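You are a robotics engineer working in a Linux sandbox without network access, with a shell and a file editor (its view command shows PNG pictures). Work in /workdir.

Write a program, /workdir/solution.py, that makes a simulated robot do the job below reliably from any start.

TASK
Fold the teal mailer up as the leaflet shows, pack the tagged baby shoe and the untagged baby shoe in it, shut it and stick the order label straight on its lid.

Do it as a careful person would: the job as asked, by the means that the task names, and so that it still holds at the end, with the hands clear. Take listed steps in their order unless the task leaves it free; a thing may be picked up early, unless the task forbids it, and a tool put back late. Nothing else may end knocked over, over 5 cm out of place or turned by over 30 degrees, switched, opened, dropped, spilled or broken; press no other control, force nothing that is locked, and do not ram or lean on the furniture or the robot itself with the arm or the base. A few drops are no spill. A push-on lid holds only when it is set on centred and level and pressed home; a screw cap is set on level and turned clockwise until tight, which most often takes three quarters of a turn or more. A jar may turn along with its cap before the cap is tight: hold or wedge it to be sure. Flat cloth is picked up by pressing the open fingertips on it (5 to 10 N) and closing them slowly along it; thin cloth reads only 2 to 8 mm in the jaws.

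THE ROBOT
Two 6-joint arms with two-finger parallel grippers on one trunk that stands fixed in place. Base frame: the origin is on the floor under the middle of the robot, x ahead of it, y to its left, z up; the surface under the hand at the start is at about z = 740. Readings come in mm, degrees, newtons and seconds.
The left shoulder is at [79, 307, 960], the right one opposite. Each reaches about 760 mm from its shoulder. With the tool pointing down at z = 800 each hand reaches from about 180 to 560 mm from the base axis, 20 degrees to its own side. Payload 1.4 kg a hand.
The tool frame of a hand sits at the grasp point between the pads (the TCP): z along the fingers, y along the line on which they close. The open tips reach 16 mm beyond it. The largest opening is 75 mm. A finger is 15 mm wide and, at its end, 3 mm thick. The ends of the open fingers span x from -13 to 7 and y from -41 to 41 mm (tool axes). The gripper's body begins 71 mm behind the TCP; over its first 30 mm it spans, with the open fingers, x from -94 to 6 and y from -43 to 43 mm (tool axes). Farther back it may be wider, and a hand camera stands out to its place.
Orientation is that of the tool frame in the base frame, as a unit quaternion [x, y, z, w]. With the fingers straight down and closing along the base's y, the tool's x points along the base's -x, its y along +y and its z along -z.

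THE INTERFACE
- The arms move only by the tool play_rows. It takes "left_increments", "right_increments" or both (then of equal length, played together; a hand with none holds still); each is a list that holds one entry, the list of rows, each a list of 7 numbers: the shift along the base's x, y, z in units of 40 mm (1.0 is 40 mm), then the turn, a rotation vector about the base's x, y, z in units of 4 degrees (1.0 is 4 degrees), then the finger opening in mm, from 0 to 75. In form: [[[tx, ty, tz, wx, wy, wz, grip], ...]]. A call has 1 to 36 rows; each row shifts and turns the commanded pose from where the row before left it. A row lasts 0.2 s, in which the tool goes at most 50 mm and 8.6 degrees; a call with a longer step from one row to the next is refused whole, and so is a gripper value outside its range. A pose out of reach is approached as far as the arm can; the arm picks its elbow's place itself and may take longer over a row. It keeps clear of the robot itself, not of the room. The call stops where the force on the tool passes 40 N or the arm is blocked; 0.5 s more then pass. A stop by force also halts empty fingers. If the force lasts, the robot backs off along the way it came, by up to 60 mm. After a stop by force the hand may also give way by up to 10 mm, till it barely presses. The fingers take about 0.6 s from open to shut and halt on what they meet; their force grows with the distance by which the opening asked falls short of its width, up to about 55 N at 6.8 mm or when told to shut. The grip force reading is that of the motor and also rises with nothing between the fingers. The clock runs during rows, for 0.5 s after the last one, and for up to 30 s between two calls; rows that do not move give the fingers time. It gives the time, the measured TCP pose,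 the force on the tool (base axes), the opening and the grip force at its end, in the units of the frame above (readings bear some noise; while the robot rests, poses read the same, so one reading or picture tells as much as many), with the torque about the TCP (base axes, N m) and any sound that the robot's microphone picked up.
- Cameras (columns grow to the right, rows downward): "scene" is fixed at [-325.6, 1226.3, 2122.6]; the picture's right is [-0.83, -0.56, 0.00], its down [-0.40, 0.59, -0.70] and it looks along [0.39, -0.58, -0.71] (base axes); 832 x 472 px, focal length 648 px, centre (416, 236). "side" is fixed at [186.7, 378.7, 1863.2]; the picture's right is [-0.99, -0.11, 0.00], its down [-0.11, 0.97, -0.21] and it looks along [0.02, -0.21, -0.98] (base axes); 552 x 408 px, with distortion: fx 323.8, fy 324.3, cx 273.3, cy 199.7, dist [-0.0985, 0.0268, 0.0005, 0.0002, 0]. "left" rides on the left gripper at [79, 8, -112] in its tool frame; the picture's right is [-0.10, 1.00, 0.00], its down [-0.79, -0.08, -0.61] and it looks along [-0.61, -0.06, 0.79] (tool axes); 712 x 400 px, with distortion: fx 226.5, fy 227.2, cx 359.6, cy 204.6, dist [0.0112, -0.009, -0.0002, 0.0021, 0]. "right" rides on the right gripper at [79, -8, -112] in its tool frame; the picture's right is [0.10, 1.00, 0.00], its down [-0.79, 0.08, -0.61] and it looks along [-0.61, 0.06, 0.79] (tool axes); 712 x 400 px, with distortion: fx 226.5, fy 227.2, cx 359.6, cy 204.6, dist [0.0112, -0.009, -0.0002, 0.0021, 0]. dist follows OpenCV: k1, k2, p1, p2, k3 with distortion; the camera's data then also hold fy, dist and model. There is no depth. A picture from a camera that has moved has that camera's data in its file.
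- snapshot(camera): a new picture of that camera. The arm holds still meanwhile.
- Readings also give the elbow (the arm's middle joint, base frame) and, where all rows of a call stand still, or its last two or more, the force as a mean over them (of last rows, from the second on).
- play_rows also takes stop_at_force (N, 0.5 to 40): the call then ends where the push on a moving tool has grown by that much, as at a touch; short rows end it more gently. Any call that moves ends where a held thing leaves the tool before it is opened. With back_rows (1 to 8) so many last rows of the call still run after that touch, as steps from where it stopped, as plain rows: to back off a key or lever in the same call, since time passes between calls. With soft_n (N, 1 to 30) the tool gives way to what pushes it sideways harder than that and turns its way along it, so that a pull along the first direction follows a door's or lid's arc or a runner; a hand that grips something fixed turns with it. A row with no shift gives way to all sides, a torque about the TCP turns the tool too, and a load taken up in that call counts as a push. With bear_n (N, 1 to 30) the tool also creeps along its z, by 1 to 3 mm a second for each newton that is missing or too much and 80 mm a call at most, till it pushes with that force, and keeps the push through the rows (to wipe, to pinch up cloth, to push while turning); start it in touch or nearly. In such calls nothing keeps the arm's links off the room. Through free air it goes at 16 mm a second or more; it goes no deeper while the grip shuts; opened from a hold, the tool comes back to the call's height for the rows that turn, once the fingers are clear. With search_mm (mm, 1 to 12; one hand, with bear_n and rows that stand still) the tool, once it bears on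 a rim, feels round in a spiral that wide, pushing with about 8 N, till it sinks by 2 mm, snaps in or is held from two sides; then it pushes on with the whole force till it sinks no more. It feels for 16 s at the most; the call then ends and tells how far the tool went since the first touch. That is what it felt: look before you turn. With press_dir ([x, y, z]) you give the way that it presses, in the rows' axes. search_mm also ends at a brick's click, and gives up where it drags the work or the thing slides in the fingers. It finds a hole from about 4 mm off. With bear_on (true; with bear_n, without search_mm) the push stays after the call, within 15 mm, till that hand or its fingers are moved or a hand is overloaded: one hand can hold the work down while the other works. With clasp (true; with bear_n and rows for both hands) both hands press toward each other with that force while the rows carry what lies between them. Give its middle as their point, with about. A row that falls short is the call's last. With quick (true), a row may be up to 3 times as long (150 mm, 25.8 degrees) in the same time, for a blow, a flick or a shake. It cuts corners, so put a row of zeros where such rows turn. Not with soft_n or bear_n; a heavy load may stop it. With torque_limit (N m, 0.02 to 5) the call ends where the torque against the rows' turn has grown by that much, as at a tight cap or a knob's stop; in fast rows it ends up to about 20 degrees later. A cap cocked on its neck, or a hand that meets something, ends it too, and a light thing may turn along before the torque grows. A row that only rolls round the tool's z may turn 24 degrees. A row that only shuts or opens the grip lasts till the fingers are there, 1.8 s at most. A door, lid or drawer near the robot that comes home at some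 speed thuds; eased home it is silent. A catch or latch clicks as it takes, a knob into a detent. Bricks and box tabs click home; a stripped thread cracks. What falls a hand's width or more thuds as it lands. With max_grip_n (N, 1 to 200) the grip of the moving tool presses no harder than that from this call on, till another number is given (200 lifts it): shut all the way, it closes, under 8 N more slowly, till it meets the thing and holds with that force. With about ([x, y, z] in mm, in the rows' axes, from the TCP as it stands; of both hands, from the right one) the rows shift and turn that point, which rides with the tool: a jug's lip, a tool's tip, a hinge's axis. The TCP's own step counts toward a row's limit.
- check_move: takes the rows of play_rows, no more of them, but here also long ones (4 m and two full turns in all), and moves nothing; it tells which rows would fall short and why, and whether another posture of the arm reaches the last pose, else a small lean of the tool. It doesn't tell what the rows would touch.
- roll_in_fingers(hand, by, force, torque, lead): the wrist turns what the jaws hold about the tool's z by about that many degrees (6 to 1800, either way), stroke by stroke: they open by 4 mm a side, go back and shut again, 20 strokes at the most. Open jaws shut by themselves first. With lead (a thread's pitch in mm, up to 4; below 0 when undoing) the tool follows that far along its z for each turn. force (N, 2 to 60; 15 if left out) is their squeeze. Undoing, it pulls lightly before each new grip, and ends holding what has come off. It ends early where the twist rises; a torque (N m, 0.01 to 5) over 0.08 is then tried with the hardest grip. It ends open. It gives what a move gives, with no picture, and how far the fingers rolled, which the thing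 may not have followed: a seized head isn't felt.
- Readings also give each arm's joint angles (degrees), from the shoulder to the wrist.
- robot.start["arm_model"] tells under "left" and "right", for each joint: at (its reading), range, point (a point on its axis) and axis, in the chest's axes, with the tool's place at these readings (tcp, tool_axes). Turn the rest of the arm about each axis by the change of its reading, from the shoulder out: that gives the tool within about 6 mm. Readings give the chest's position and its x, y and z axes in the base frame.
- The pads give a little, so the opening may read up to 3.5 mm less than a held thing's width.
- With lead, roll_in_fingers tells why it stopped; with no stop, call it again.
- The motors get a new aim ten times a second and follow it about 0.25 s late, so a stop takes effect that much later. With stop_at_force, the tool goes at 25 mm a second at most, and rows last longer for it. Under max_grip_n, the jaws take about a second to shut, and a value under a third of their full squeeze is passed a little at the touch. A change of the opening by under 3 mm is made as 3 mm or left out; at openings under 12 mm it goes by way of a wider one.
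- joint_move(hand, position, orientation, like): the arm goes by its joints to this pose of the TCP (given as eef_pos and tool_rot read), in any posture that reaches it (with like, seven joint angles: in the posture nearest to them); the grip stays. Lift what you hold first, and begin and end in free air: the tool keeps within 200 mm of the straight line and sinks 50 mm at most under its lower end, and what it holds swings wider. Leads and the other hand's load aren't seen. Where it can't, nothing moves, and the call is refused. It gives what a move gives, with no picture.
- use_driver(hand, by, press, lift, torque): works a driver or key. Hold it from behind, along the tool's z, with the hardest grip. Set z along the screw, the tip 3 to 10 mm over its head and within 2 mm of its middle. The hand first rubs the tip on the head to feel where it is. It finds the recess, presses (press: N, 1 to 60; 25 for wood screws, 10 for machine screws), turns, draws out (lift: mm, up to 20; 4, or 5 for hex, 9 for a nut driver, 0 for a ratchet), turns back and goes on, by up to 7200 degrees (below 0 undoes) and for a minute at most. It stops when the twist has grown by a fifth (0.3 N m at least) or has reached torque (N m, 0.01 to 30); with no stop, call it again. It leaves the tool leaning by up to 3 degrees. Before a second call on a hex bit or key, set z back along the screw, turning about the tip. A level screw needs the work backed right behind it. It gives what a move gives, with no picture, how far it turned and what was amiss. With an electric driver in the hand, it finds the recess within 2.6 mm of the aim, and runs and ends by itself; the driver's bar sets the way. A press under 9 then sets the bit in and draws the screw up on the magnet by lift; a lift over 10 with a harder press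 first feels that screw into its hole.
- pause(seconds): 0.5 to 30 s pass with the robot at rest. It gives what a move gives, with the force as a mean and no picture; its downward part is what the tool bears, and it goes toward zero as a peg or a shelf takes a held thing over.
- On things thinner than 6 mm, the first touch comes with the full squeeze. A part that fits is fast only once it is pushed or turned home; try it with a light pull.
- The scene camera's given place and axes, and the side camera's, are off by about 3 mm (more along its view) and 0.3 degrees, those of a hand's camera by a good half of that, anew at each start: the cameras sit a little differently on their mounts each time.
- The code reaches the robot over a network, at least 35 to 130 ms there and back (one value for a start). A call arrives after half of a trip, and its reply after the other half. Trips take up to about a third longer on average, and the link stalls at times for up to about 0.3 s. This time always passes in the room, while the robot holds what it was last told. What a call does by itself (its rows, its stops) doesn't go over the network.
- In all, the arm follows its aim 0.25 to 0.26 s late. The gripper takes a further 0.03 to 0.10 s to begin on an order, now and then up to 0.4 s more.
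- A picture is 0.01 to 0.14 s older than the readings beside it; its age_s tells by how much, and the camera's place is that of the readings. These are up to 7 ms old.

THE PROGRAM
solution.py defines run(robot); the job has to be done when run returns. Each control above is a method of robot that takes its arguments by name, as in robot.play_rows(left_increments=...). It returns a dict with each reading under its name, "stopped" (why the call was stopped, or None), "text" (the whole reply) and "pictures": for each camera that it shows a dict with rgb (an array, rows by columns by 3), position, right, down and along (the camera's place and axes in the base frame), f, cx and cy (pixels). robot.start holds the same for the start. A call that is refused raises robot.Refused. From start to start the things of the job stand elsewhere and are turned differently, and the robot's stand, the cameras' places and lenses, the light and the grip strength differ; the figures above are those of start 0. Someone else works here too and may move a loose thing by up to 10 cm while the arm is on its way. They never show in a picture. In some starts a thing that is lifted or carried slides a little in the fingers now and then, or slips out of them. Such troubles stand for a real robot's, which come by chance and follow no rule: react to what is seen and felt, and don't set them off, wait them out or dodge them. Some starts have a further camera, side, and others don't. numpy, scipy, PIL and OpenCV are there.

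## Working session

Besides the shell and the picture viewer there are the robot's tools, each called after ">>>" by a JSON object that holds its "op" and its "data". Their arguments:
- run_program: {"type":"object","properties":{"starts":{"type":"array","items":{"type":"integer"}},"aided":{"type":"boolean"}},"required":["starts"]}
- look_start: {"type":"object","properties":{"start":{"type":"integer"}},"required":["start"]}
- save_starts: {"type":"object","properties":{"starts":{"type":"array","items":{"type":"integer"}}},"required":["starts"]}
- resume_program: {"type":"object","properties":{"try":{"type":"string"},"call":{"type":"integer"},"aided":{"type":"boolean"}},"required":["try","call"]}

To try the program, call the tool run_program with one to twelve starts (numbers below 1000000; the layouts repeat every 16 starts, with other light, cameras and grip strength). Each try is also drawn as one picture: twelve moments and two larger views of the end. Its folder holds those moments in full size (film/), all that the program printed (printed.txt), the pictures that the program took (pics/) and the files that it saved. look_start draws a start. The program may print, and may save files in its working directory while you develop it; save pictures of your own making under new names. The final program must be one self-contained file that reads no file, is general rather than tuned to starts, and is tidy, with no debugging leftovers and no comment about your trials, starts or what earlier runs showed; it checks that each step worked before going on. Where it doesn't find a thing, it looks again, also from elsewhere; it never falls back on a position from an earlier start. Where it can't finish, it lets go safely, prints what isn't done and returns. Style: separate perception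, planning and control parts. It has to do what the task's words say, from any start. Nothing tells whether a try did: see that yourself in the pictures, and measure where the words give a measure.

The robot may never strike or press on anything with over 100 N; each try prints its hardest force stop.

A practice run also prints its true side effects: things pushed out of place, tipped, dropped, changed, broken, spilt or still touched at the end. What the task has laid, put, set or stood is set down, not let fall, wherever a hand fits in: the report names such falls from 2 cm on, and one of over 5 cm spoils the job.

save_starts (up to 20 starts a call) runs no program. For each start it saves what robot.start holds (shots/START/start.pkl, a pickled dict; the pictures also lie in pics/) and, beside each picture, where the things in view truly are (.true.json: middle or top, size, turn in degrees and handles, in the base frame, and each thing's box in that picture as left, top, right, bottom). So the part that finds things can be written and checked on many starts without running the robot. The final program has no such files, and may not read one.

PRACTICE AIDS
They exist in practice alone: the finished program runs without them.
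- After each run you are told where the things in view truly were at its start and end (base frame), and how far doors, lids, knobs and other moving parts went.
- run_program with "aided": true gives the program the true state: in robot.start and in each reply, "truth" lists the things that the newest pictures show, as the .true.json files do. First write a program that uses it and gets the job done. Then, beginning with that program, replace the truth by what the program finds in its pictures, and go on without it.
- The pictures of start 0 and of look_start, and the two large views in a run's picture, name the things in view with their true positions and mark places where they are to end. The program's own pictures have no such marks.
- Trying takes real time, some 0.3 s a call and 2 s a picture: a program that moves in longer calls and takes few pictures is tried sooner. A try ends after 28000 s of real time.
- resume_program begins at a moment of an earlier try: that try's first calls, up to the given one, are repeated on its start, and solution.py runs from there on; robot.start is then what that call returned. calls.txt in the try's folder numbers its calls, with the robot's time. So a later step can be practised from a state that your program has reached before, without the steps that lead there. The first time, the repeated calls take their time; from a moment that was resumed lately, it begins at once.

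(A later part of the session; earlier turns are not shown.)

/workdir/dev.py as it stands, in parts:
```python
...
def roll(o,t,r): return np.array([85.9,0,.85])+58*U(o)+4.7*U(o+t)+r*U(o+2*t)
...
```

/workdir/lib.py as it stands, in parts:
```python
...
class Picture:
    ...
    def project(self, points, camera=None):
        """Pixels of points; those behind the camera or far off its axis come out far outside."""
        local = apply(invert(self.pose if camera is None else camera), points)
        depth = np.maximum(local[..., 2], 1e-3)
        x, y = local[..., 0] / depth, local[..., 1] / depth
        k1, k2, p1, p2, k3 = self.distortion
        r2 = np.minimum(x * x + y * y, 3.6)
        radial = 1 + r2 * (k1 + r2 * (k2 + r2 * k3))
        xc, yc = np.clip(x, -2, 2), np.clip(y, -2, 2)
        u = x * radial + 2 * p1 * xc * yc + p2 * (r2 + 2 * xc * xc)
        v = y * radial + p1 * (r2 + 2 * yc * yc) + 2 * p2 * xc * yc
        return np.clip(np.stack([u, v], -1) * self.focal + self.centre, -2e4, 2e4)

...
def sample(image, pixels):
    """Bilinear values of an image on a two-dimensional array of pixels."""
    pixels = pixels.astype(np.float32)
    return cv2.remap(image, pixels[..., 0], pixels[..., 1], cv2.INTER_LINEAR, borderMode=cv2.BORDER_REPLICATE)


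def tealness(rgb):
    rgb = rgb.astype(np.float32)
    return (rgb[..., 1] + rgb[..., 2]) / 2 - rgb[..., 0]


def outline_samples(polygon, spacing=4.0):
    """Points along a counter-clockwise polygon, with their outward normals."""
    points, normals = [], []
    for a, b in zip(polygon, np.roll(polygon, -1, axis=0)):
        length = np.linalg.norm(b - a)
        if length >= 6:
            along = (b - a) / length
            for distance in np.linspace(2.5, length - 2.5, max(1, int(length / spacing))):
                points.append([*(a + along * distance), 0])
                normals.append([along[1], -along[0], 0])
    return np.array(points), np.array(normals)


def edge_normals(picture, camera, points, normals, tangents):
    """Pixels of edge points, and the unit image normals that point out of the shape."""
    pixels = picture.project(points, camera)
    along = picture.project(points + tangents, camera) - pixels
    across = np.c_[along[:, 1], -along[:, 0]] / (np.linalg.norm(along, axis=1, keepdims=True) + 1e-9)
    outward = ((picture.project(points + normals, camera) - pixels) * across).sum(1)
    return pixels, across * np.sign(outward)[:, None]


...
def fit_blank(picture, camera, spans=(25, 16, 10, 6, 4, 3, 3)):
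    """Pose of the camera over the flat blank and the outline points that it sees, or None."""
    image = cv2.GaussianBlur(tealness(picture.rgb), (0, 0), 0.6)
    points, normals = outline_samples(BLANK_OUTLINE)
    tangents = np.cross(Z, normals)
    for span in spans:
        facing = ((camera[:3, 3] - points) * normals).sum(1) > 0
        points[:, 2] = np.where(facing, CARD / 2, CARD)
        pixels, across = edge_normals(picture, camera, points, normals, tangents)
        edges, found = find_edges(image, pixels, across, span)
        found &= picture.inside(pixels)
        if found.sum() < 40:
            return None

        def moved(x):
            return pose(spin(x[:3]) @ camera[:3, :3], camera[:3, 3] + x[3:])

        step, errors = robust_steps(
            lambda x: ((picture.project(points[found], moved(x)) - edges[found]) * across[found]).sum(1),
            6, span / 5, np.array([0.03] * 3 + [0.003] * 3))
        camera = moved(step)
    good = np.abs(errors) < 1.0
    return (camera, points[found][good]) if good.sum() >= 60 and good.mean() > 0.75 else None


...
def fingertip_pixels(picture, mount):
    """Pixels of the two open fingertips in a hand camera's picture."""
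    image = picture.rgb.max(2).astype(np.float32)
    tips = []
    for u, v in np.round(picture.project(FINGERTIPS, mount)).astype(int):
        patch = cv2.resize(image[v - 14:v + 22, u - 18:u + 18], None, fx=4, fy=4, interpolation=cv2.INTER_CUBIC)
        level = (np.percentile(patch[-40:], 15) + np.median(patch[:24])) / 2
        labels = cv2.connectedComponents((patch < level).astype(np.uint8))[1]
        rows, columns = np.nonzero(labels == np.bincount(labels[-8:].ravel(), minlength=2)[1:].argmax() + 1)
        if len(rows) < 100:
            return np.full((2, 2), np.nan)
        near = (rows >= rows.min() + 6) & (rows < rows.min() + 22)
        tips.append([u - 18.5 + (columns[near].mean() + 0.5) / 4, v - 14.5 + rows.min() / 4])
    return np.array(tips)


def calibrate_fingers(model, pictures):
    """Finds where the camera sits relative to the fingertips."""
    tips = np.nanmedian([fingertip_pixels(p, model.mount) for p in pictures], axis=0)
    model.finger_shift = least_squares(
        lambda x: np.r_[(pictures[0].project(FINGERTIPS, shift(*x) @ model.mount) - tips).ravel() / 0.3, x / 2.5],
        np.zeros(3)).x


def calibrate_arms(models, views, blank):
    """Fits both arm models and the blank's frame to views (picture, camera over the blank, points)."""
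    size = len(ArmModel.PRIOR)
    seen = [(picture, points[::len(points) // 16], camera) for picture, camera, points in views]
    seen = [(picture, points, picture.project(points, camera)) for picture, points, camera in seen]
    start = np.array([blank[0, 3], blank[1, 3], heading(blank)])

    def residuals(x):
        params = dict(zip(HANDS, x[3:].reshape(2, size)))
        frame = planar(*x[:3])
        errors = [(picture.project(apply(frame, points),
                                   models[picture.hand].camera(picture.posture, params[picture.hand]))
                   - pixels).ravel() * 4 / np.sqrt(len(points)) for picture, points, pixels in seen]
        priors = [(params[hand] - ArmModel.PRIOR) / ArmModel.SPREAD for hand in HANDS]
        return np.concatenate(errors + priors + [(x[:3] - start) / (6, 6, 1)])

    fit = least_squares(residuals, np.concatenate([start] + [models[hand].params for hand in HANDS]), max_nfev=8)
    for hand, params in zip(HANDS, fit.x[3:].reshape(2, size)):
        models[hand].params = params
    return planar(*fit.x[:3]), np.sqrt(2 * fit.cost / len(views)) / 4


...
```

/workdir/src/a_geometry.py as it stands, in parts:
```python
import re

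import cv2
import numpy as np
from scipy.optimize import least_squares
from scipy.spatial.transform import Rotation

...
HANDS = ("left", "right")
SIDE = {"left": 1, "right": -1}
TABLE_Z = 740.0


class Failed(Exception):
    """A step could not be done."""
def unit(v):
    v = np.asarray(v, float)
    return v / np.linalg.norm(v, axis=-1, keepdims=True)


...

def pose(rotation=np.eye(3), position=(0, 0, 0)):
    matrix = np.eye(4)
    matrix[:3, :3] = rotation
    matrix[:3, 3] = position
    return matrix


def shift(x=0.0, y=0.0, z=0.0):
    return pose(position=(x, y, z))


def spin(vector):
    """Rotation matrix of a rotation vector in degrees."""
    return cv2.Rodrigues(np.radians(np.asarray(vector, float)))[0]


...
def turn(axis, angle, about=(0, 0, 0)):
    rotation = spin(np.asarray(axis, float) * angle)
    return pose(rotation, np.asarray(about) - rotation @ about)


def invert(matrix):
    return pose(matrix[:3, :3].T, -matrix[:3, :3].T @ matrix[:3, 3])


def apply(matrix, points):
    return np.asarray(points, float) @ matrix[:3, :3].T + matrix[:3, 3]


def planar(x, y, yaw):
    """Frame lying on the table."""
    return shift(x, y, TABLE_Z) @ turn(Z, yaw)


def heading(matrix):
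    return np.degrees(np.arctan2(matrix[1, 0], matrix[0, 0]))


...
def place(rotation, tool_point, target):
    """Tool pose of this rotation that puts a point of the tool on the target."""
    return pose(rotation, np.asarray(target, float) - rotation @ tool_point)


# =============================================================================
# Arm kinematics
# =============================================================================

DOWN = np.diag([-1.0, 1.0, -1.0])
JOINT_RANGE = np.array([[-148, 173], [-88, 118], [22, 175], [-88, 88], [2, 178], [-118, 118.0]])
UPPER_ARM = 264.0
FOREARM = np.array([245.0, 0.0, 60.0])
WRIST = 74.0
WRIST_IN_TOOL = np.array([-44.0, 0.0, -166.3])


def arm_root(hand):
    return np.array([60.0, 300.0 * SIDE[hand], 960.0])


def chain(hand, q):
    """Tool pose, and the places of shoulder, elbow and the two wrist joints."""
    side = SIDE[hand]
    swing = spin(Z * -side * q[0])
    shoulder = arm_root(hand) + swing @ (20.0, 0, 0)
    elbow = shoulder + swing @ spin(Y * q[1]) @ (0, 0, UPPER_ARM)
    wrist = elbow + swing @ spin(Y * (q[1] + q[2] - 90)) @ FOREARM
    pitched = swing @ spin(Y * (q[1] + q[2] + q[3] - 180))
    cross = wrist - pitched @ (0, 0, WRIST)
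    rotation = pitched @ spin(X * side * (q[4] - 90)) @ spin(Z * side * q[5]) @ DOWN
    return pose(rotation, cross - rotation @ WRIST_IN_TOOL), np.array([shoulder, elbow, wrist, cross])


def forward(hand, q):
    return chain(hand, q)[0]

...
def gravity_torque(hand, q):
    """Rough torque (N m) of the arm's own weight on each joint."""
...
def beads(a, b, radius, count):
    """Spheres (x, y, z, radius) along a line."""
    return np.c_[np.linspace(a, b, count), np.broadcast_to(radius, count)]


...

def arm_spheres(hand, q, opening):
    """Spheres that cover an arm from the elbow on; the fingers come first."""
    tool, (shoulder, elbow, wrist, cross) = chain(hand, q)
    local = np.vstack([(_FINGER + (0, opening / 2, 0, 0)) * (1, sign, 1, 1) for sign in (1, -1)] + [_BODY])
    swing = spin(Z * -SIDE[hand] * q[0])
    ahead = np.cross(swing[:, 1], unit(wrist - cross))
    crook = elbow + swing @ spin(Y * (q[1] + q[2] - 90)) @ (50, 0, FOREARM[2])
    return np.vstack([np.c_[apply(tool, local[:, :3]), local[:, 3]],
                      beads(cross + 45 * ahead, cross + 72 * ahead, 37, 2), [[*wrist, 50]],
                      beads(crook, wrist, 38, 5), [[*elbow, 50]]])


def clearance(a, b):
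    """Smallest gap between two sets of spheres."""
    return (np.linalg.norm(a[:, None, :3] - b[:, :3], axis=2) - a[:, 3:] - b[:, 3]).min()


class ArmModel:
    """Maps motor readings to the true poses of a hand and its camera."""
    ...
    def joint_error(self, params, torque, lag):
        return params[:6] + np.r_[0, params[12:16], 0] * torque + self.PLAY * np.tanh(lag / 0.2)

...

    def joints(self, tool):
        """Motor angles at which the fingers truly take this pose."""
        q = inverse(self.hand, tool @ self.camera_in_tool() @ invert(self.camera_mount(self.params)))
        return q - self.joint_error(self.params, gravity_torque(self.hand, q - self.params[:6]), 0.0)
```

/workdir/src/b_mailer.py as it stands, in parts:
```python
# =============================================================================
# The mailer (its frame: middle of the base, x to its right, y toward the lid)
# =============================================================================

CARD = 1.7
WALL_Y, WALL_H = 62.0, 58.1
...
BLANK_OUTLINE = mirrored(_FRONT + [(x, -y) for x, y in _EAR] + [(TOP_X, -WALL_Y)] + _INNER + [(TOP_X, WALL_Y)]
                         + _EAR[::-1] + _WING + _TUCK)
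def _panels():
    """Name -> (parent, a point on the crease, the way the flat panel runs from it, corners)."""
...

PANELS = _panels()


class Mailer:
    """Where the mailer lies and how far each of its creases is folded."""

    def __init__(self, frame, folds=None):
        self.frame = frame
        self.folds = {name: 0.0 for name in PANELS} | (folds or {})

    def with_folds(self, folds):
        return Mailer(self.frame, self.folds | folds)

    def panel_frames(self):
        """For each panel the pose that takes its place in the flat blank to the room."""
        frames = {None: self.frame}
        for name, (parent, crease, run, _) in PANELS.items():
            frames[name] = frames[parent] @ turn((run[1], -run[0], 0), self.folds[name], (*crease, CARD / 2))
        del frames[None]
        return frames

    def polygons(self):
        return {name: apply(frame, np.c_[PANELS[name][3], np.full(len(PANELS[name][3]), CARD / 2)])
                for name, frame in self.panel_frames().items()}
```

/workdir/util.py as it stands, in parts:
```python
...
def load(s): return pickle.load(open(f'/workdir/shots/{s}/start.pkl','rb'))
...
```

View /workdir/tmp/o.png

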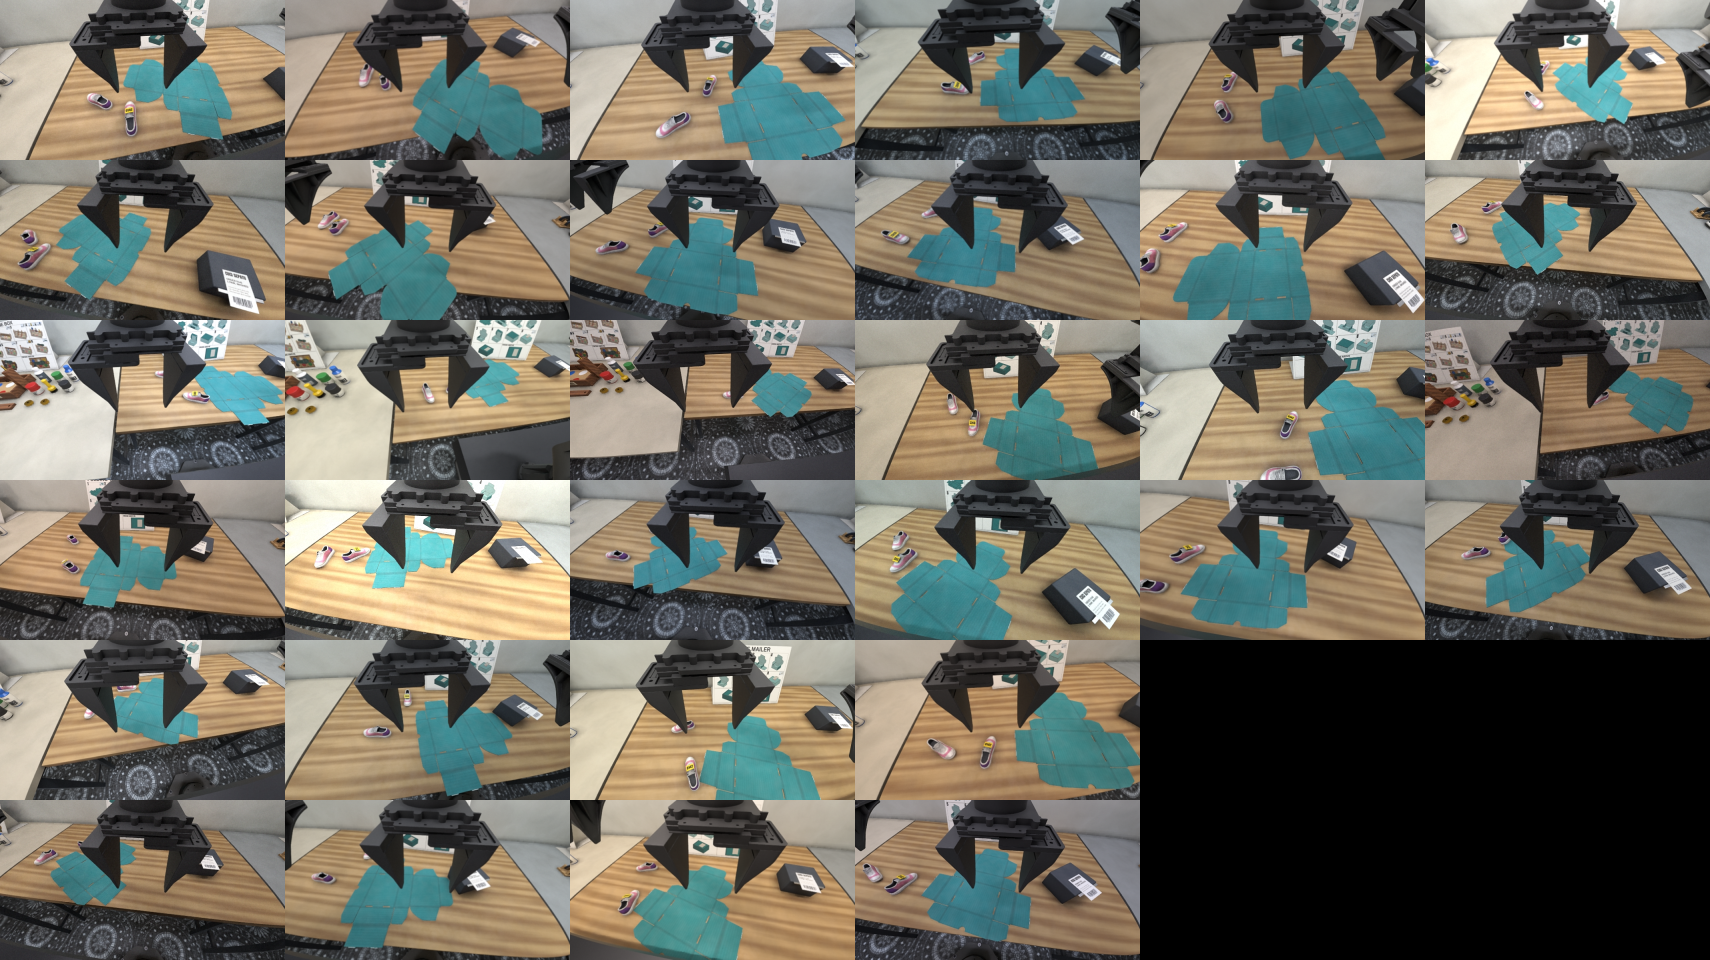

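```bash
cd /workdir && cp -r src src_old && cp lib.py lib_old.py && python3 - <<'E'
from util import *
from lib import *
P=pickle.load(open('/workdir/tmp/poses.pkl','rb'))
np.set_printoptions(precision=2,suppress=True,linewidth=200)
for s in range(16):
    st=load(s);out=[]
    for c in('scene','left','right'):
        im=st['pictures'][c]['rgb'].astype(float);R,G,B=np.moveaxis(im,2,0);m=im.mean(2)
        teal=(tealness(im)/(m+8)>.4)&(m>60)
        ring=cv2.dilate(cv2.morphologyEx(teal.astype(np.uint8),cv2.MORPH_OPEN,np.ones((9,9))),np.ones((41,41)))>0
        wood=ring&(R>G)&(G>B*1.12)&(m>70)
        w=np.median(im[wood],0);t=np.median(im[teal],0)
        out.append(f'{c[0]} wood {w[1]:4.0f} {w[[0,2]]/w[1]} clip {(im[wood].max(1)>253).mean():.2f} teal {t[1]/w[1]:.2f} {t[[0,2]]/t[1]/(w[[0,2]]/w[1])}')
    print(s,' | '.join(out))
E
cat build.py
```

```text
0 s wood  158 [1.21 0.76] clip 0.00 teal 0.97 [0.42 1.38] | l wood  152 [1.21 0.76] clip 0.00 teal 1.00 [0.42 1.37] | r wood  144 [1.2  0.75] clip 0.00 teal 0.99 [0.42 1.38]
1 s wood  138 [1.25 0.71] clip 0.00 teal 0.91 [0.41 1.39] | l wood  133 [1.25 0.74] clip 0.00 teal 0.93 [0.41 1.4 ] | r wood  139 [1.24 0.73] clip 0.00 teal 0.91 [0.41 1.39]
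2 s wood  151 [1.3  0.75] clip 0.00 teal 0.93 [0.42 1.36] | l wood  148 [1.18 0.78] clip 0.00 teal 0.96 [0.41 1.38] | r wood  129 [1.18 0.77] clip 0.00 teal 0.94 [0.41 1.4 ]
3 s wood  132 [1.17 0.76] clip 0.00 teal 0.96 [0.41 1.39] | l wood  128 [1.14 0.77] clip 0.00 teal 0.98 [0.41 1.42] | r wood  127 [1.16 0.79] clip 0.00 teal 0.98 [0.4  1.39]
4 s wood  128 [1.16 0.77] clip 0.00 teal 0.91 [0.41 1.4 ] | l wood  115 [1.22 0.76] clip 0.00 teal 0.92 [0.4 1.4] | r wood  138 [1.23 0.75] clip 0.00 teal 0.90 [0.41 1.4 ]
5 s wood  162 [1.21 0.75] clip 0.00 teal 0.98 [0.42 1.36] | l wood  190 [1.19 0.76] clip 0.08 teal 0.98 [0.43 1.36] | r wood  156 [1.19 0.76] clip 0.00 teal 0.97 [0.43 1.37]
6 s wood  207 [1.19 0.76] clip 0.36 teal 1.00 [0.43 1.35] | l wood  181 [1.15 0.79] clip 0.00 teal 1.01 [0.43 1.38] | r wood  141 [1.26 0.74] clip 0.00 teal 1.01 [0.42 1.37]
7 s wood  150 [1.19 0.73] clip 0.00 teal 1.02 [0.42 1.39] | l wood  175 [1.17 0.75] clip 0.00 teal 0.97 [0.43 1.37] | r wood  210 [1.18 0.73] clip 0.31 teal 1.03 [0.44 1.38]
8 s wood  149 [1.21 0.77] clip 0.00 teal 1.01 [0.41 1.39] | l wood  140 [1.23 0.76] clip 0.00 teal 1.01 [0.42 1.4 ] | r wood  137 [1.18 0.78] clip 0.00 teal 1.01 [0.41 1.4 ]
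9 s wood  122 [1.21 0.71] clip 0.00 teal 0.90 [0.42 1.43] | l wood  137 [1.21 0.72] clip 0.00 teal 0.88 [0.42 1.41] | r wood  149 [1.13 0.74] clip 0.00 teal 0.89 [0.42 1.41]
10 s wood  137 [1.18 0.76] clip 0.00 teal 0.93 [0.42 1.39] | l wood  143 [1.15 0.77] clip 0.00 teal 0.88 [0.41 1.38] | r wood  127 [1.2  0.76] clip 0.00 teal 0.98 [0.41 1.4 ]
11 s wood  142 [1.19 0.75] clip 0.00 teal 0.99 [0.41 1.39] | l wood  109 [1.26 0.74] clip 0.00 teal 0.99 [0.41 1.41] | r wood  128 [1.17 0.77] clip 0.00 teal 0.97 [0.41 1.38]
12 s wood  130 [1.22 0.74] clip 0.00 teal 1.02 [0.41 1.41] | l wood  149 [1.21 0.76] clip 0.00 teal 1.05 [0.42 1.38] | r wood  127 [1.23 0.74] clip 0.00 teal 1.00 [0.41 1.4 ]
13 s wood  137 [1.19 0.75] clip 0.00 teal 0.96 [0.41 1.4 ] | l wood  131 [1.17 0.75] clip 0.00 teal 0.98 [0.41 1.41] | r wood  132 [1.19 0.75] clip 0.00 teal 0.99 [0.41 1.38]
14 s wood  150 [1.19 0.73] clip 0.00 teal 0.98 [0.42 1.4 ] | l wood  154 [1.2  0.71] clip 0.00 teal 0.99 [0.42 1.4 ] | r wood  146 [1.25 0.7 ] clip 0.00 teal 0.99 [0.42 1.39]
15 s wood  148 [1.22 0.74] clip 0.00 teal 0.95 [0.42 1.39] | l wood  131 [1.27 0.72] clip 0.00 teal 0.96 [0.42 1.38] | r wood  125 [1.21 0.78] clip 0.00 teal 0.94 [0.42 1.41]
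import glob,sys
open('/workdir/lib.py','w').write(''.join(open(f).read() for f in sorted(glob.glob('/workdir/src/*.py'))))
```

```bash
cd /workdir && python3 - <<'E'
s=open('src/a_geometry.py').read()
s=s.replace('''import re

import cv2''','''"""Folds a card mailer, packs two baby shoes in it, shuts it and labels it.

The parts, in order: geometry, models of the things, perception, planning, control, the job.
"""

import itertools
import re

import cv2''')
s=s.replace("from scipy.spatial.transform import Rotation","from scipy.sparse import coo_matrix\nfrom scipy.sparse.csgraph import dijkstra\nfrom scipy.spatial.transform import Rotation")
s=s.replace('''SIDE = {"left": 1, "right": -1}
''','''SIDE = {"left": 1, "right": -1}
OTHER = {"left": "right", "right": "left"}
''')
s=s.replace('''    return pose(rotation, np.asarray(target, float) - rotation @ tool_point)
''','''    return pose(rotation, np.asarray(target, float) - rotation @ tool_point)


def facing(z, x):
    """Rotation with this z axis and its x axis as near as may be to the given one."""
    z = unit(z)
    x = unit(np.asarray(x, float) - z * (z @ x))
    return np.array([x, np.cross(z, x), z]).T


def rectangle(x0, x1, y0, y1):
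    return np.array([[x0, y0], [x1, y0], [x1, y1], [x0, y1]], float)


def raised(points, z=0.0):
    return np.c_[points, np.full(len(points), z)]


class Blocks:
    """Oriented boxes, each given as (frame, lowest corner, highest corner)."""

    def __init__(self, boxes):
        self.inverses = np.array([invert(frame) for frame, _, _ in boxes])
        self.low, self.high = (np.array([box[k] for box in boxes], float)[:, None] for k in (1, 2))

    def distance(self, points):
        """Distance of each point from the nearest box, negative inside it."""
        local = points @ self.inverses[:, :3, :3].transpose(0, 2, 1) + self.inverses[:, None, :3, 3]
        outside = np.maximum(self.low - local, local - self.high)
        return (np.linalg.norm(np.maximum(outside, 0), axis=2) + np.minimum(outside.max(2), 0)).min(0)

    def clearance(self, spheres):
        return (self.distance(spheres[:, :3]) - spheres[:, 3]).min()
''')
s=s.replace('''DOWN = np.diag([-1.0, 1.0, -1.0])
''','''DOWN = np.diag([-1.0, 1.0, -1.0])
TIP = np.array([0.0, 0.0, 16.0])
''')
a=s.index('def arm_spheres');b=s.index('def clearance')if False else s.index('def clearance(a, b)')
s=s[:a]+'''FINGERS, PALM, STALK, WRIST_PARTS, LINKS = slice(0, 46), slice(46, 58), slice(61, 66), slice(58, 69), slice(69, None)


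def arm_spheres(hand, q, opening):
    """Spheres that cover an arm, from the fingers to the shoulder."""
    tool, (shoulder, elbow, wrist, cross) = chain(hand, q)
    local = np.vstack([(_FINGER + (0, opening / 2, 0, 0)) * (1, sign, 1, 1) for sign in (1, -1)] + [_BODY])
    swing = spin(Z * -SIDE[hand] * q[0])
    ahead = np.cross(swing[:, 1], unit(wrist - cross))
    crook = elbow + swing @ spin(Y * (q[1] + q[2] - 90)) @ (50, 0, FOREARM[2])
    return np.vstack([np.c_[apply(tool, local[:, :3]), local[:, 3]],
                      [[*(cross + reach * ahead), 37] for reach in (45, 72)], [[*wrist, 50]],
                      beads(crook, wrist, 38, 5), beads(elbow, shoulder, 48, 4)])


'''+s[b:]
s=s.replace('''    def joints(self, tool):''','''    def true_joints(self, q):
        return q + self.joint_error(self.params, gravity_torque(self.hand, q), 0.0)

    def joints(self, tool):''')
open('src/a_geometry.py','w').write(s)

s=open('src/b_mailer.py').read()
s=s.replace('''# The mailer (its frame: middle of the base, x to its right, y toward the lid)
# =============================================================================

''','''# The things
# =============================================================================

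# The mailer's frame lies at the middle of its base, x to its right, y toward the lid.
''')
s=s[:s.index('    def polygons(self):')]+'''    def polygons(self):
        return [apply(frame, PANEL_CORNERS[name]) for name, frame in self.panel_frames().items()]

    def boxes(self):
        return [(frame, PANEL_CORNERS[name].min(0) - Z, PANEL_CORNERS[name].max(0) + Z)
                for name, frame in self.panel_frames().items()]

    def moved_to(self, frame):
        return Mailer(frame, self.folds)


SHOE_LENGTH, SHOE_WIDTH, SHOE_HEIGHT = 111.0, 41.0, 41.0

# The label's frame lies at its middle, y along its long side, away from the end that overhangs the feeder.
LABEL_WIDTH, LABEL_LENGTH, LABEL_ON_LID = 60.0, 85.0, (19.0, 0.0)
FEEDER_HEIGHT = 75.0
FEEDER_TOP = rectangle(-60, 60, -18, 100)
LEAFLET_LEAN = 25.0


class Room:
    """What stands on the table, and where the table ends."""

    def __init__(self, outline, leaflet_foot, label, shoes):
        self.outline, self.leaflet_foot, self.label, self.shoes = outline, leaflet_foot, label, shoes

    def support(self, point):
        """How far a point lies inside the table's edge."""
        return cv2.pointPolygonTest(self.outline, (float(point[0]), float(point[1])), True)

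    def fixtures(self):
        feeder = (self.label, (*FEEDER_TOP[0], -FEEDER_HEIGHT), (*FEEDER_TOP[2], 0))
        label = (self.label, (-LABEL_WIDTH / 2, -LABEL_LENGTH / 2, -2), (LABEL_WIDTH / 2, 0, 3))
        leaflet = (shift(self.leaflet_foot, 0, TABLE_Z) @ turn(Y, LEAFLET_LEAN), (0, -900, -50), (300, 900, 380))
        return [leaflet, feeder, label]

    def shoe_boxes(self):
        half = np.array([SHOE_LENGTH, SHOE_WIDTH]) / 2
        return [(frame, (*-half, 0), (*half, SHOE_HEIGHT)) for frame in self.shoes]
'''
s=s.replace('''PANELS = _panels()
''','''PANELS = _panels()
PANEL_CORNERS = {name: raised(panel[3], CARD / 2) for name, panel in PANELS.items()}
''')
s=s.replace('''    def __init__(self, frame, folds=None):
        self.frame = frame
        self.folds = {name: 0.0 for name in PANELS} | (folds or {})''','''    def __init__(self, frame, folds=None):
        self.frame = frame
        self.folds = dict.fromkeys(PANELS, 0.0) | (folds or {})''')
open('src/b_mailer.py','w').write(s)
E
cat > src/c_perception.py <<'E'


# =============================================================================
# Perception: pictures and colours
# =============================================================================

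TEAL = np.array([75.0, 150.0, 157.0], np.float32)
_CORNERS = np.vstack([np.eye(3), -np.eye(3), unit(list(itertools.product((-1, 1), repeat=3)))])


class Picture:
    """A picture with its camera's lens and pose, and what is known of its pixels."""

    def __init__(self, camera, data, stances):
        self.camera, self.stances = camera, stances
        self.rgb = np.asarray(data["rgb"])
        self.height, self.width = self.rgb.shape[:2]
        self.focal = np.array([data["f"], data.get("fy", data["f"])], float)
        self.centre = np.array([data["cx"], data["cy"]], float)
        self.distortion = np.array(data.get("dist", np.zeros(5)), float)
        axes = np.array([data["right"], data["down"], data["along"]], float).T
        self.pose = pose(Rotation.from_matrix(axes).as_matrix(), data["position"])
        self.gain = np.ones(3, np.float32)
        self.hidden = np.zeros(self.rgb.shape[:2], bool)

    def project(self, points, camera=None):
        """Pixels of points; those behind the camera or far off its axis come out far outside."""
        local = apply(invert(self.pose if camera is None else camera), points)
        depth = np.maximum(local[..., 2], 1e-3)
        x, y = local[..., 0] / depth, local[..., 1] / depth
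        k1, k2, p1, p2, k3 = self.distortion
        r2 = np.minimum(x * x + y * y, 3.6)
        radial = 1 + r2 * (k1 + r2 * (k2 + r2 * k3))
        xc, yc = np.clip(x, -2, 2), np.clip(y, -2, 2)
        u = x * radial + 2 * p1 * xc * yc + p2 * (r2 + 2 * xc * xc)
        v = y * radial + p1 * (r2 + 2 * yc * yc) + 2 * p2 * xc * yc
        return np.clip(np.stack([u, v], -1) * self.focal + self.centre, -2e4, 2e4)

    def inside(self, pixels, border=4):
        return ((pixels >= border) & (pixels <= np.array([self.width, self.height]) - 1 - border)).all(-1)

    def shows(self, pixels):
        """Which pixels lie in the picture and off the robot's arms."""
        u, v = np.moveaxis(np.clip(pixels, 0, (self.width - 1, self.height - 1)).round().astype(int), -1, 0)
        return self.inside(pixels) & ~self.hidden[v, u]

    def silhouette(self, polygons, shrink=1):
        """Mask of flat polygons in space, cut off just before the camera."""
        mask = np.zeros((self.height // shrink, self.width // shrink), np.uint8)
        points = np.vstack(polygons)
        cuts = np.cumsum([len(polygon) for polygon in polygons[:-1]], dtype=int)
        depths = np.split((points - self.pose[:3, 3]) @ self.pose[:3, 2] - 15, cuts)
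        for polygon, pixels, depth in zip(polygons, np.split(self.project(points), cuts), depths):
            if depth.max() <= 0:
                continue
            if depth.min() < 0:
                after, beyond = np.roll(polygon, -1, axis=0), np.roll(depth, -1)
                crossing = polygon + (after - polygon) * (depth / (depth - beyond + 1e-9))[:, None]
                pixels = self.project(np.stack([polygon, crossing], 1)[np.c_[depth >= 0, depth * beyond < 0]])
            cv2.fillPoly(mask, [(((pixels + 0.5) / shrink - 0.5) * 8).round().astype(np.int32)], 1, shift=3)
        return mask

    def hide_arms(self, models):
        mask = np.zeros(self.hidden.shape, np.uint8)
        for hand, (posture, opening) in self.stances.items():
            spheres = arm_spheres(hand, models[hand].true_joints(posture[0]), opening)
            parts = [spheres[:23], spheres[23:46], spheres[PALM], spheres[58:61]]
            if hand != self.camera:
                parts += [spheres[STALK], spheres[66:69], spheres[69:74], spheres[74:]]
            for part in parts:
                points = (part[:, None, :3] + (part[:, None, 3:] + 2) * _CORNERS).reshape(-1, 3)
                points = points[(points - self.pose[:3, 3]) @ self.pose[:3, 2] > 15]
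                if len(points):
                    cv2.fillConvexPoly(mask, cv2.convexHull(self.project(points).astype(np.int32)), 1)
        self.hidden = mask > 0

    def colours(self):
        """Brightness, and how much redder and bluer than green each pixel is."""
        rgb = cv2.GaussianBlur(self.rgb.astype(np.float32), (0, 0), 0.6) * self.gain
        light = rgb.mean(2)
        return light, (rgb[..., 0] - rgb[..., 1]) / (light + 8), (rgb[..., 2] - rgb[..., 1]) / (light + 8)


def white_balance(picture):
    """Gains that give the mailer its known colour, or None if the picture shows too little of it."""
    rgb = picture.rgb.astype(np.float32)
    teal = (np.minimum(rgb[..., 1], rgb[..., 2]) > 1.55 * rgb[..., 0]) & (rgb[..., 1] > 50)
    teal = cv2.erode(teal.astype(np.uint8), np.ones((7, 7), np.uint8)) > 0
    return TEAL / np.median(rgb[teal], axis=0) if teal.sum() > 300 else None


def ramp(values, none, full):
    return np.clip((values - none) / (full - none), 0, 1)


def is_teal(light, red, blue):
    return ramp(red, -0.2, -0.35)


def is_wood(light, red, blue):
    return ramp(blue, -0.09, -0.16) * ramp(blue, -0.6, -0.45) * ramp(red, -0.02, 0.04)


def is_white(light, red, blue):
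    return ramp(light, 85, 125) * ramp(np.hypot(red, blue), 0.19, 0.12)


def is_pink(light, red, blue):
    return ramp(red, 0.08, 0.2) * ramp(blue, -0.08, 0.0) * ramp(light, 30, 50)


def mailer_evidence(*colours):
    return 1.3 * is_teal(*colours) - 0.7 * is_wood(*colours) - 0.3


def shoe_evidence(*colours):
    return 0.6 + 0.4 * is_pink(*colours) - 1.6 * np.maximum(is_wood(*colours), is_teal(*colours))


def feeder_evidence(light, red, blue):
    return is_white(light, red, blue) - ramp(light, 115, 90) * ramp(blue, -0.05, 0.05) * ramp(red, -0.3, -0.2)


def sample(image, pixels):
    """Bilinear values of an image on a two-dimensional array of pixels."""
    pixels = pixels.astype(np.float32)
    return cv2.remap(image, pixels[..., 0], pixels[..., 1], cv2.INTER_LINEAR, borderMode=cv2.BORDER_REPLICATE)


# =============================================================================
# Perception: finding shapes on a plane
# =============================================================================

TABLE_AREA = (100.0, 900.0, -700.0, 800.0)


class Chart:
    """Evidence from several pictures, mapped on a part of a frame's xy plane; nought where nothing is seen."""

    def __init__(self, pictures, evidence, frame, area, cell):
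        self.frame, self.cell, self.origin = frame, cell, np.array(area[::2], float)
        self.xy = np.stack(np.meshgrid(np.arange(*area[:2], cell), np.arange(*area[2:], cell)), -1)
        points = apply(frame, np.dstack([self.xy, 0 * self.xy[..., 0]]))
        total, weights = np.zeros((2, *self.xy.shape[:2]), np.float32)
        for picture in pictures:
            pixels = picture.project(points)
            sight = picture.pose[:3, 3] - points
            sharpness = picture.focal[0] * np.abs(sight @ frame[:3, 2]) / (sight**2).sum(-1)
            weight = picture.shows(pixels) * sharpness
            total += weight * sample(evidence(*picture.colours()), pixels)
            weights += weight
        self.values, self.seen = total / (weights + 1e-3), weights > 0

    def match(self, parts, yaws, allowed=None):
        """Best place of a pattern of (polygon, weight) parts, later ones on top: its frame and its score up to 1."""
        reach = int(max(np.linalg.norm(polygon, axis=1).max() for polygon, _ in parts) / self.cell) + 1
        best = (-np.inf, None)
        for yaw in yaws:
            kernel = np.zeros((2 * reach + 1,) * 2, np.float32)
            for polygon, weight in parts:
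                corners = polygon @ spin(Z * yaw)[:2, :2].T / self.cell + reach
                cv2.fillPoly(kernel, [(corners * 8).round().astype(np.int32)], weight, shift=3)
            scores = cv2.filter2D(self.values, -1, kernel / np.abs(kernel).sum(), borderType=cv2.BORDER_CONSTANT)
            if allowed is not None:
                scores[~allowed] = -1
            at = np.unravel_index(scores.argmax(), scores.shape)
            if scores[at] > best[0]:
                best = (scores[at], self.frame @ shift(*self.xy[at]) @ turn(Z, yaw))
        return best[1], best[0]

    def within(self, polygon):
        mask = np.zeros(self.values.shape, np.uint8)
        cv2.fillPoly(mask, [((polygon - self.origin) / self.cell).round().astype(np.int32)], 1)
        return mask > 0


def find_blank(pictures):
    chart = Chart(pictures, mailer_evidence, planar(0, 0, 0), TABLE_AREA, 8.0)
    frame, score = chart.match([(BLANK_OUTLINE, 1)], range(0, 360, 5))
    return frame if score > 0.3 else None


def find_table(pictures):
    """The table's outline, and how far ahead the leaflet's foot stands."""
    wood, white = (Chart(pictures, kind, planar(0, 0, 0), TABLE_AREA, 4.0) for kind in (is_wood, is_white))
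    bare = cv2.morphologyEx((wood.values > 0.5).astype(np.uint8), cv2.MORPH_OPEN, np.ones((7, 7), np.uint8))
    contours = sorted(cv2.findContours(bare, cv2.RETR_EXTERNAL, cv2.CHAIN_APPROX_SIMPLE)[0], key=cv2.contourArea)
    if not contours:
        raise Failed("the table is not in sight")
    large = [c for c in contours if cv2.contourArea(c) > 0.15 * cv2.contourArea(contours[-1])]
    outline = (cv2.convexHull(np.vstack(large))[:, 0] * wood.cell + wood.origin).astype(np.float32)
    board = cv2.erode((white.values > 0.5).astype(np.uint8), np.ones((25, 3), np.uint8)) > 0
    board &= white.within(outline) & (white.xy[..., 0] > outline[:, 0].min() + 380)
    return outline, (white.xy[board][:, 0].min() if board.any() else outline[:, 0].max()) - 10.0


SHOE_PATTERN = [(rectangle(-68, 68, -33, 33), -0.6), (rectangle(-52, 52, -19, 19), 1)]


def find_shoes(pictures, outline, count, cell=4.0, area=TABLE_AREA):
    """Frames of up to so many shoes within an outline, x along each."""
    plane = shift(z=TABLE_Z + SHOE_HEIGHT / 2)
    chart, pink = (Chart(pictures, kind, plane, area, cell) for kind in (shoe_evidence, is_pink))
    allowed = chart.within(outline) & (cv2.blur(pink.values, (int(70 / cell),) * 2) > 0.025)
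    shoes = []
    while len(shoes) < count and allowed.any():
        frame, score = chart.match(SHOE_PATTERN, np.arange(0, 180, 1.5 * cell), allowed)
        if score < 0.3:
            break
        shoes.append(shift(z=-SHOE_HEIGHT / 2) @ frame)
        allowed &= ~chart.within(apply(frame, raised(rectangle(-90, 90, -34, 34)))[:, :2])
    return shoes


LABEL_SHAPE = rectangle(-LABEL_WIDTH / 2, LABEL_WIDTH / 2, -LABEL_LENGTH / 2, LABEL_LENGTH / 2)
LABEL_PATTERN = [(LABEL_SHAPE + 4 * np.sign(LABEL_SHAPE), -1), (LABEL_SHAPE, 1),
                 (LABEL_SHAPE - 4 * np.sign(LABEL_SHAPE), 0)]


def find_feeder(pictures, outline):
    """Frame of the label on the feeder, or None."""
    chart = Chart(pictures, feeder_evidence, shift(z=TABLE_Z + FEEDER_HEIGHT), TABLE_AREA, 4.0)
    frame, score = chart.match([(FEEDER_TOP, -1), (LABEL_SHAPE, 2)], range(0, 360, 5), chart.within(outline))
    return frame if score > 0.45 else None


def find_label(pictures, guess, reach=20.0, turned=12):
    """Frame of the label near a guess and in its plane, or None."""
    area = np.array([-1, 1, -1, 1]) * (reach + 60)
    chart = Chart(pictures, lambda *colours: 2 * is_white(*colours) - 1, guess, area, 1.0)
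    frame, score = chart.match(LABEL_PATTERN, range(-turned, turned + 1), np.abs(chart.xy).max(-1) <= reach)
    return frame if score > 0.4 else None


# =============================================================================
# Perception: fitting outlines
# =============================================================================

def outline_samples(polygon, spacing=4.0):
    """Points along a counter-clockwise polygon, with their outward normals."""
    points, normals = [], []
    for a, b in zip(polygon, np.roll(polygon, -1, axis=0)):
        length = np.linalg.norm(b - a)
        if length >= 6:
            along = (b - a) / length
            for distance in np.linspace(2.5, length - 2.5, max(1, int(length / spacing))):
                points.append([*(a + along * distance), 0])
                normals.append([along[1], -along[0], 0])
    return np.array(points), np.array(normals)


def edge_normals(picture, camera, points, normals, tangents):
    """Pixels of edge points, and the unit image normals that point out of the shape."""
    pixels = picture.project(points, camera)
    along = picture.project(points + tangents, camera) - pixels
    across = np.c_[along[:, 1], -along[:, 0]] / (np.linalg.norm(along, axis=1, keepdims=True) + 1e-9)
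    outward = ((picture.project(points + normals, camera) - pixels) * across).sum(1)
    return pixels, across * np.sign(outward)[:, None]


def tealness(picture):
    light, red, blue = picture.colours()
    return (blue / 2 - red) * (light + 8)


def find_edges(image, pixels, normals, span, contrast=10.0):
    """Searches along the normals for a fall from clearly positive to clearly negative values."""
    offsets = np.arange(-span - 3, span + 3.01, 0.5)
    profile = sample(image, pixels[:, None] + normals[:, None] * offsets[None, :, None])
    fall = (profile[:, 4:-8] - profile[:, 8:-4]) * ((profile[:, :-12] > contrast) & (profile[:, 12:] < -contrast))
    best = np.clip(fall.argmax(1), 1, fall.shape[1] - 2)
    before, peak, after = (fall[np.arange(len(best)), best + k] for k in (-1, 0, 1))
    found = (peak > 0.7 * contrast) & (before > 0) & (after > 0)
    fraction = np.clip(0.5 * (before - after) / (before - 2 * peak + after - 1e-6), -1, 1)
    return pixels + normals * (offsets[best + 6] + 0.5 * fraction)[:, None], found


def robust_steps(residuals, start, scale, damping, rounds=4):
    """Gauss-Newton with Cauchy weights and a pull toward nought; gives the solution and its residuals."""
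    x = np.array(start, float)
    for _ in range(rounds):
        r = residuals(x)
        jacobian = np.array([(residuals(x + 1e-3 * e) - r) / 1e-3 for e in np.eye(len(x))]).T
        weight = 1 / (1 + (r / scale) ** 2)
        x = x - np.linalg.solve(jacobian.T @ (jacobian * weight[:, None]) + np.diag(damping),
                                jacobian.T @ (weight * r) + damping * x)
    return x, residuals(x)


def fit_blank(picture, blank, spans=(25, 16, 10, 6, 4, 3, 3)):
    """Pose of the camera over the flat blank and the outline points that it sees, or None."""
    image, camera = tealness(picture), invert(blank) @ picture.pose
    points, normals = outline_samples(BLANK_OUTLINE)
    tangents = np.cross(Z, normals)
    for span in spans:
        points[:, 2] = np.where(((camera[:3, 3] - points) * normals).sum(1) > 0, CARD / 2, CARD)
        pixels, across = edge_normals(picture, camera, points, normals, tangents)
        edges, found = find_edges(image, pixels, across, span)
        found &= picture.shows(edges)
        if found.sum() < 40:
            return None

        def moved(x):
            return pose(spin(x[:3]) @ camera[:3, :3], camera[:3, 3] + x[3:])

        step, errors = robust_steps(
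            lambda x: ((picture.project(points[found], moved(x)) - edges[found]) * across[found]).sum(1),
            np.zeros(6), span / 5, np.array([0.03] * 3 + [0.003] * 3))
        camera = moved(step)
    good = np.abs(errors) < 1.0
    return (camera, points[found][good]) if good.sum() >= 60 and good.mean() > 0.75 else None


def view_of_blank(picture, blank):
    """The same, found afresh in the picture if the blank is not where it is expected."""
    view = fit_blank(picture, blank)
    if view is None:
        blank = find_blank([picture])
        view = None if blank is None else fit_blank(picture, blank)
    return view


FINGERTIPS = np.array([[5.5, -39.7, 16.0], [5.5, 39.7, 16.0]])


def fingertip_pixels(picture, mount):
    """Pixels of the two open fingertips in a hand camera's picture."""
    image = picture.rgb.max(2).astype(np.float32)
    tips = []
    for u, v in np.round(picture.project(FINGERTIPS, mount)).astype(int):
        patch = cv2.resize(image[v - 14:v + 22, u - 18:u + 18], None, fx=4, fy=4, interpolation=cv2.INTER_CUBIC)
        level = (np.percentile(patch[-40:], 15) + np.median(patch[:24])) / 2
        labels = cv2.connectedComponents((patch < level).astype(np.uint8))[1]
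        rows, columns = np.nonzero(labels == np.bincount(labels[-8:].ravel(), minlength=2)[1:].argmax() + 1)
        near = (rows >= rows.min(initial=999) + 6) & (rows < rows.min(initial=999) + 22)
        if len(rows) < 100 or not near.any():
            return None
        tips.append([u - 18.5 + (columns[near].mean() + 0.5) / 4, v - 14.5 + rows.min() / 4])
    return np.array(tips)


def calibrate_fingers(model, pictures):
    """Finds where the camera sits relative to the fingertips."""
    tips = [found for found in (fingertip_pixels(p, model.mount) for p in pictures) if found is not None]
    if tips:
        model.finger_shift = least_squares(
            lambda x: np.r_[(pictures[0].project(FINGERTIPS, shift(*x) @ model.mount)
                             - np.median(tips, axis=0)).ravel() / 0.3, x / 2.5], np.zeros(3)).x


def calibrate_arms(models, views, blank):
    """Fits both arm models and the blank's frame to views (picture, camera over the blank, points)."""
    size = len(ArmModel.PRIOR)
    seen = [(picture, points[::len(points) // 16], camera) for picture, camera, points in views]
    seen = [(picture, points, picture.project(points, camera)) for picture, points, camera in seen]
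    start = np.array([blank[0, 3], blank[1, 3], heading(blank)])

    def residuals(x):
        params = dict(zip(HANDS, x[3:].reshape(2, size)))
        frame = planar(*x[:3])
        errors = []
        for picture, points, pixels in seen:
            hand = picture.camera
            camera = models[hand].camera(picture.stances[hand][0], params[hand])
            errors.append((picture.project(apply(frame, points), camera) - pixels).ravel() * 4 / np.sqrt(len(points)))
        priors = [(params[hand] - ArmModel.PRIOR) / ArmModel.SPREAD for hand in HANDS]
        return np.concatenate(errors + priors + [(x[:3] - start) / (15, 15, 2)])

    fit = least_squares(residuals, np.concatenate([start] + [models[hand].params for hand in HANDS]),
                        loss="soft_l1", f_scale=1.5, max_nfev=10)
    for hand, params in zip(HANDS, fit.x[3:].reshape(2, size)):
        models[hand].params = params
    return planar(*fit.x[:3]), np.sqrt(2 * fit.cost / len(views)) / 4


# =============================================================================
# Perception: following the mailer as it is folded
# =============================================================================

_RIMS = {name: outline_samples(panel[3][::-1] if cv2.contourArea(panel[3].astype(np.float32), True) < 0 else panel[3],
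                               5.0) for name, panel in PANELS.items()}
RIM_PANEL = np.concatenate([np.full(len(points), index) for index, (points, _) in enumerate(_RIMS.values())])
RIM_POINTS, RIM_NORMALS = (np.vstack(part) for part in zip(*_RIMS.values()))


class MailerTracker:
    """Fits the mailer's model to pictures: first by the teal area, then by its outline."""

    def __init__(self, pictures):
        self.pictures = pictures
        self.shrinks = [3 if picture.camera in HANDS else 2 for picture in pictures]
        self.evidence = []
        for picture, k in zip(pictures, self.shrinks):
            values = (mailer_evidence(*picture.colours()) * ~picture.hidden).astype(np.float32)
            rows, columns = picture.height // k, picture.width // k
            self.evidence.append(cv2.resize(values[:rows * k, :columns * k], (columns, rows),
                                            interpolation=cv2.INTER_AREA))
        self.total = sum(np.maximum(values, 0).sum() for values in self.evidence) + 1.0

    def score(self, mailer):
        """Teal that the model covers, less what it covers wrongly, as a share of all teal."""
        polygons = mailer.polygons()
        return sum(values[picture.silhouette(polygons, k) > 0].sum()
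                   for picture, k, values in zip(self.pictures, self.shrinks, self.evidence)) / self.total

    def search_place(self, mailer, step):
        best = self.score(mailer)
        while step >= 2:
            moves = [m for s in (step, -step) for m in (shift(x=s), shift(y=s), turn(Z, s / 2.5))]
            trials = [mailer.moved_to(mailer.frame @ move) for move in moves]
            scores = [self.score(trial) for trial in trials]
            if max(scores) > best:
                best, mailer = max(scores), trials[int(np.argmax(scores))]
            else:
                step /= 2
        return mailer

    def search_fold(self, mailer, name, low, high, expected):
        angles = np.r_[np.arange(low, high + 0.1, 4.0), expected]
        scores = [self.score(mailer.with_folds({name: angle})) - 1e-3 * min(1.0, abs(angle - expected) / 30)
                  for angle in angles]
        return mailer.with_folds({name: angles[np.argmax(scores)]})

    def outline(self, picture, image, mailer, span):
        """Rim points on the model's outline that have an edge near them, with that edge and its normal."""
        frames = np.array(list(mailer.panel_frames().values()))[RIM_PANEL]
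        rotations, origins = frames[:, :3, :3], frames[:, :3, 3]
        local = RIM_POINTS + CARD * Z * (((picture.pose[:3, 3] - origins) * rotations[:, :, 2]).sum(1) > 0)[:, None]
        points, normals, tangents = (np.einsum("nij,nj->ni", rotations, v)
                                     for v in (local, RIM_NORMALS, np.cross(Z, RIM_NORMALS)))
        pixels, across = edge_normals(picture, None, points + origins, normals, tangents)
        covered = sample(picture.silhouette(mailer.polygons()), (pixels + 3.5 * across)[:, None])[:, 0] > 0
        edges, found = find_edges(image, pixels, across, span)
        found &= ~covered & picture.shows(edges)
        return RIM_PANEL[found], local[found], edges[found], across[found]

    def refine(self, mailer, spreads):
        """Also gives how many outline points agree with the fit."""
        images = [tealness(picture) for picture in self.pictures]
        damping = 3.0 / np.array([4.0, 4.0, 2.0, *spreads.values()]) ** 2

        def model(x):
            folds = {name: mailer.folds[name] + change for name, change in zip(spreads, x[3:])}
            return Mailer(mailer.frame @ shift(*x[:2]) @ turn(Z, x[2]), mailer.folds | folds)

        def residuals(x):
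            frames = np.array(list(model(x).panel_frames().values()))
            return np.concatenate([
                ((picture.project(np.einsum("nij,nj->ni", frames[panel, :3, :3], local) + frames[panel, :3, 3])
                  - edges) * across).sum(1) for picture, (panel, local, edges, across) in zip(self.pictures, seen)])

        x = np.zeros(len(damping))
        for span in (8, 5, 4):
            seen = [self.outline(picture, image, model(x), span) for picture, image in zip(self.pictures, images)]
            x, errors = robust_steps(residuals, x, span / 4, damping, rounds=2)
        return model(x), int((np.abs(errors) < 1.5).sum())

    def fit(self, mailer, doubtful, step=8.0):
        """The mailer as the pictures show it; doubtful gives the range of each fold that may be far off."""
        expected = mailer.folds
        mailer = self.search_place(mailer, step)
        for _ in range(2 if doubtful else 0):
            for name, (low, high) in doubtful.items():
                mailer = self.search_fold(mailer, name, low, high, expected[name])
            mailer = self.search_place(mailer, 4.0)
        spreads = {name: 4.0 if name in doubtful else 1.5 for name, angle in mailer.folds.items()
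                   if name in doubtful or abs(angle) > 3}
        return self.refine(mailer, spreads)

    def find_again(self, mailer):
        """Looks for a mailer that has been moved."""
        trials = [mailer.moved_to(shift(x, y) @ mailer.frame @ turn(Z, yaw))
                  for x, y, yaw in itertools.product(range(-120, 121, 40), range(-120, 121, 40), (-20, 0, 20))]
        trials.sort(key=self.score, reverse=True)
        return max((self.search_place(trial, 16.0) for trial in trials[:3]), key=self.score)
E
mv src/d_control.py src/e_control.py; cat > build.py <<'E'
import glob,sys
open('/workdir/lib2.py','w').write(''.join(open(f).read() for f in sorted(glob.glob('/workdir/src/*.py'))))
E
python3 build.py && python3 -c "import lib2"
```

```text
(no output)
```

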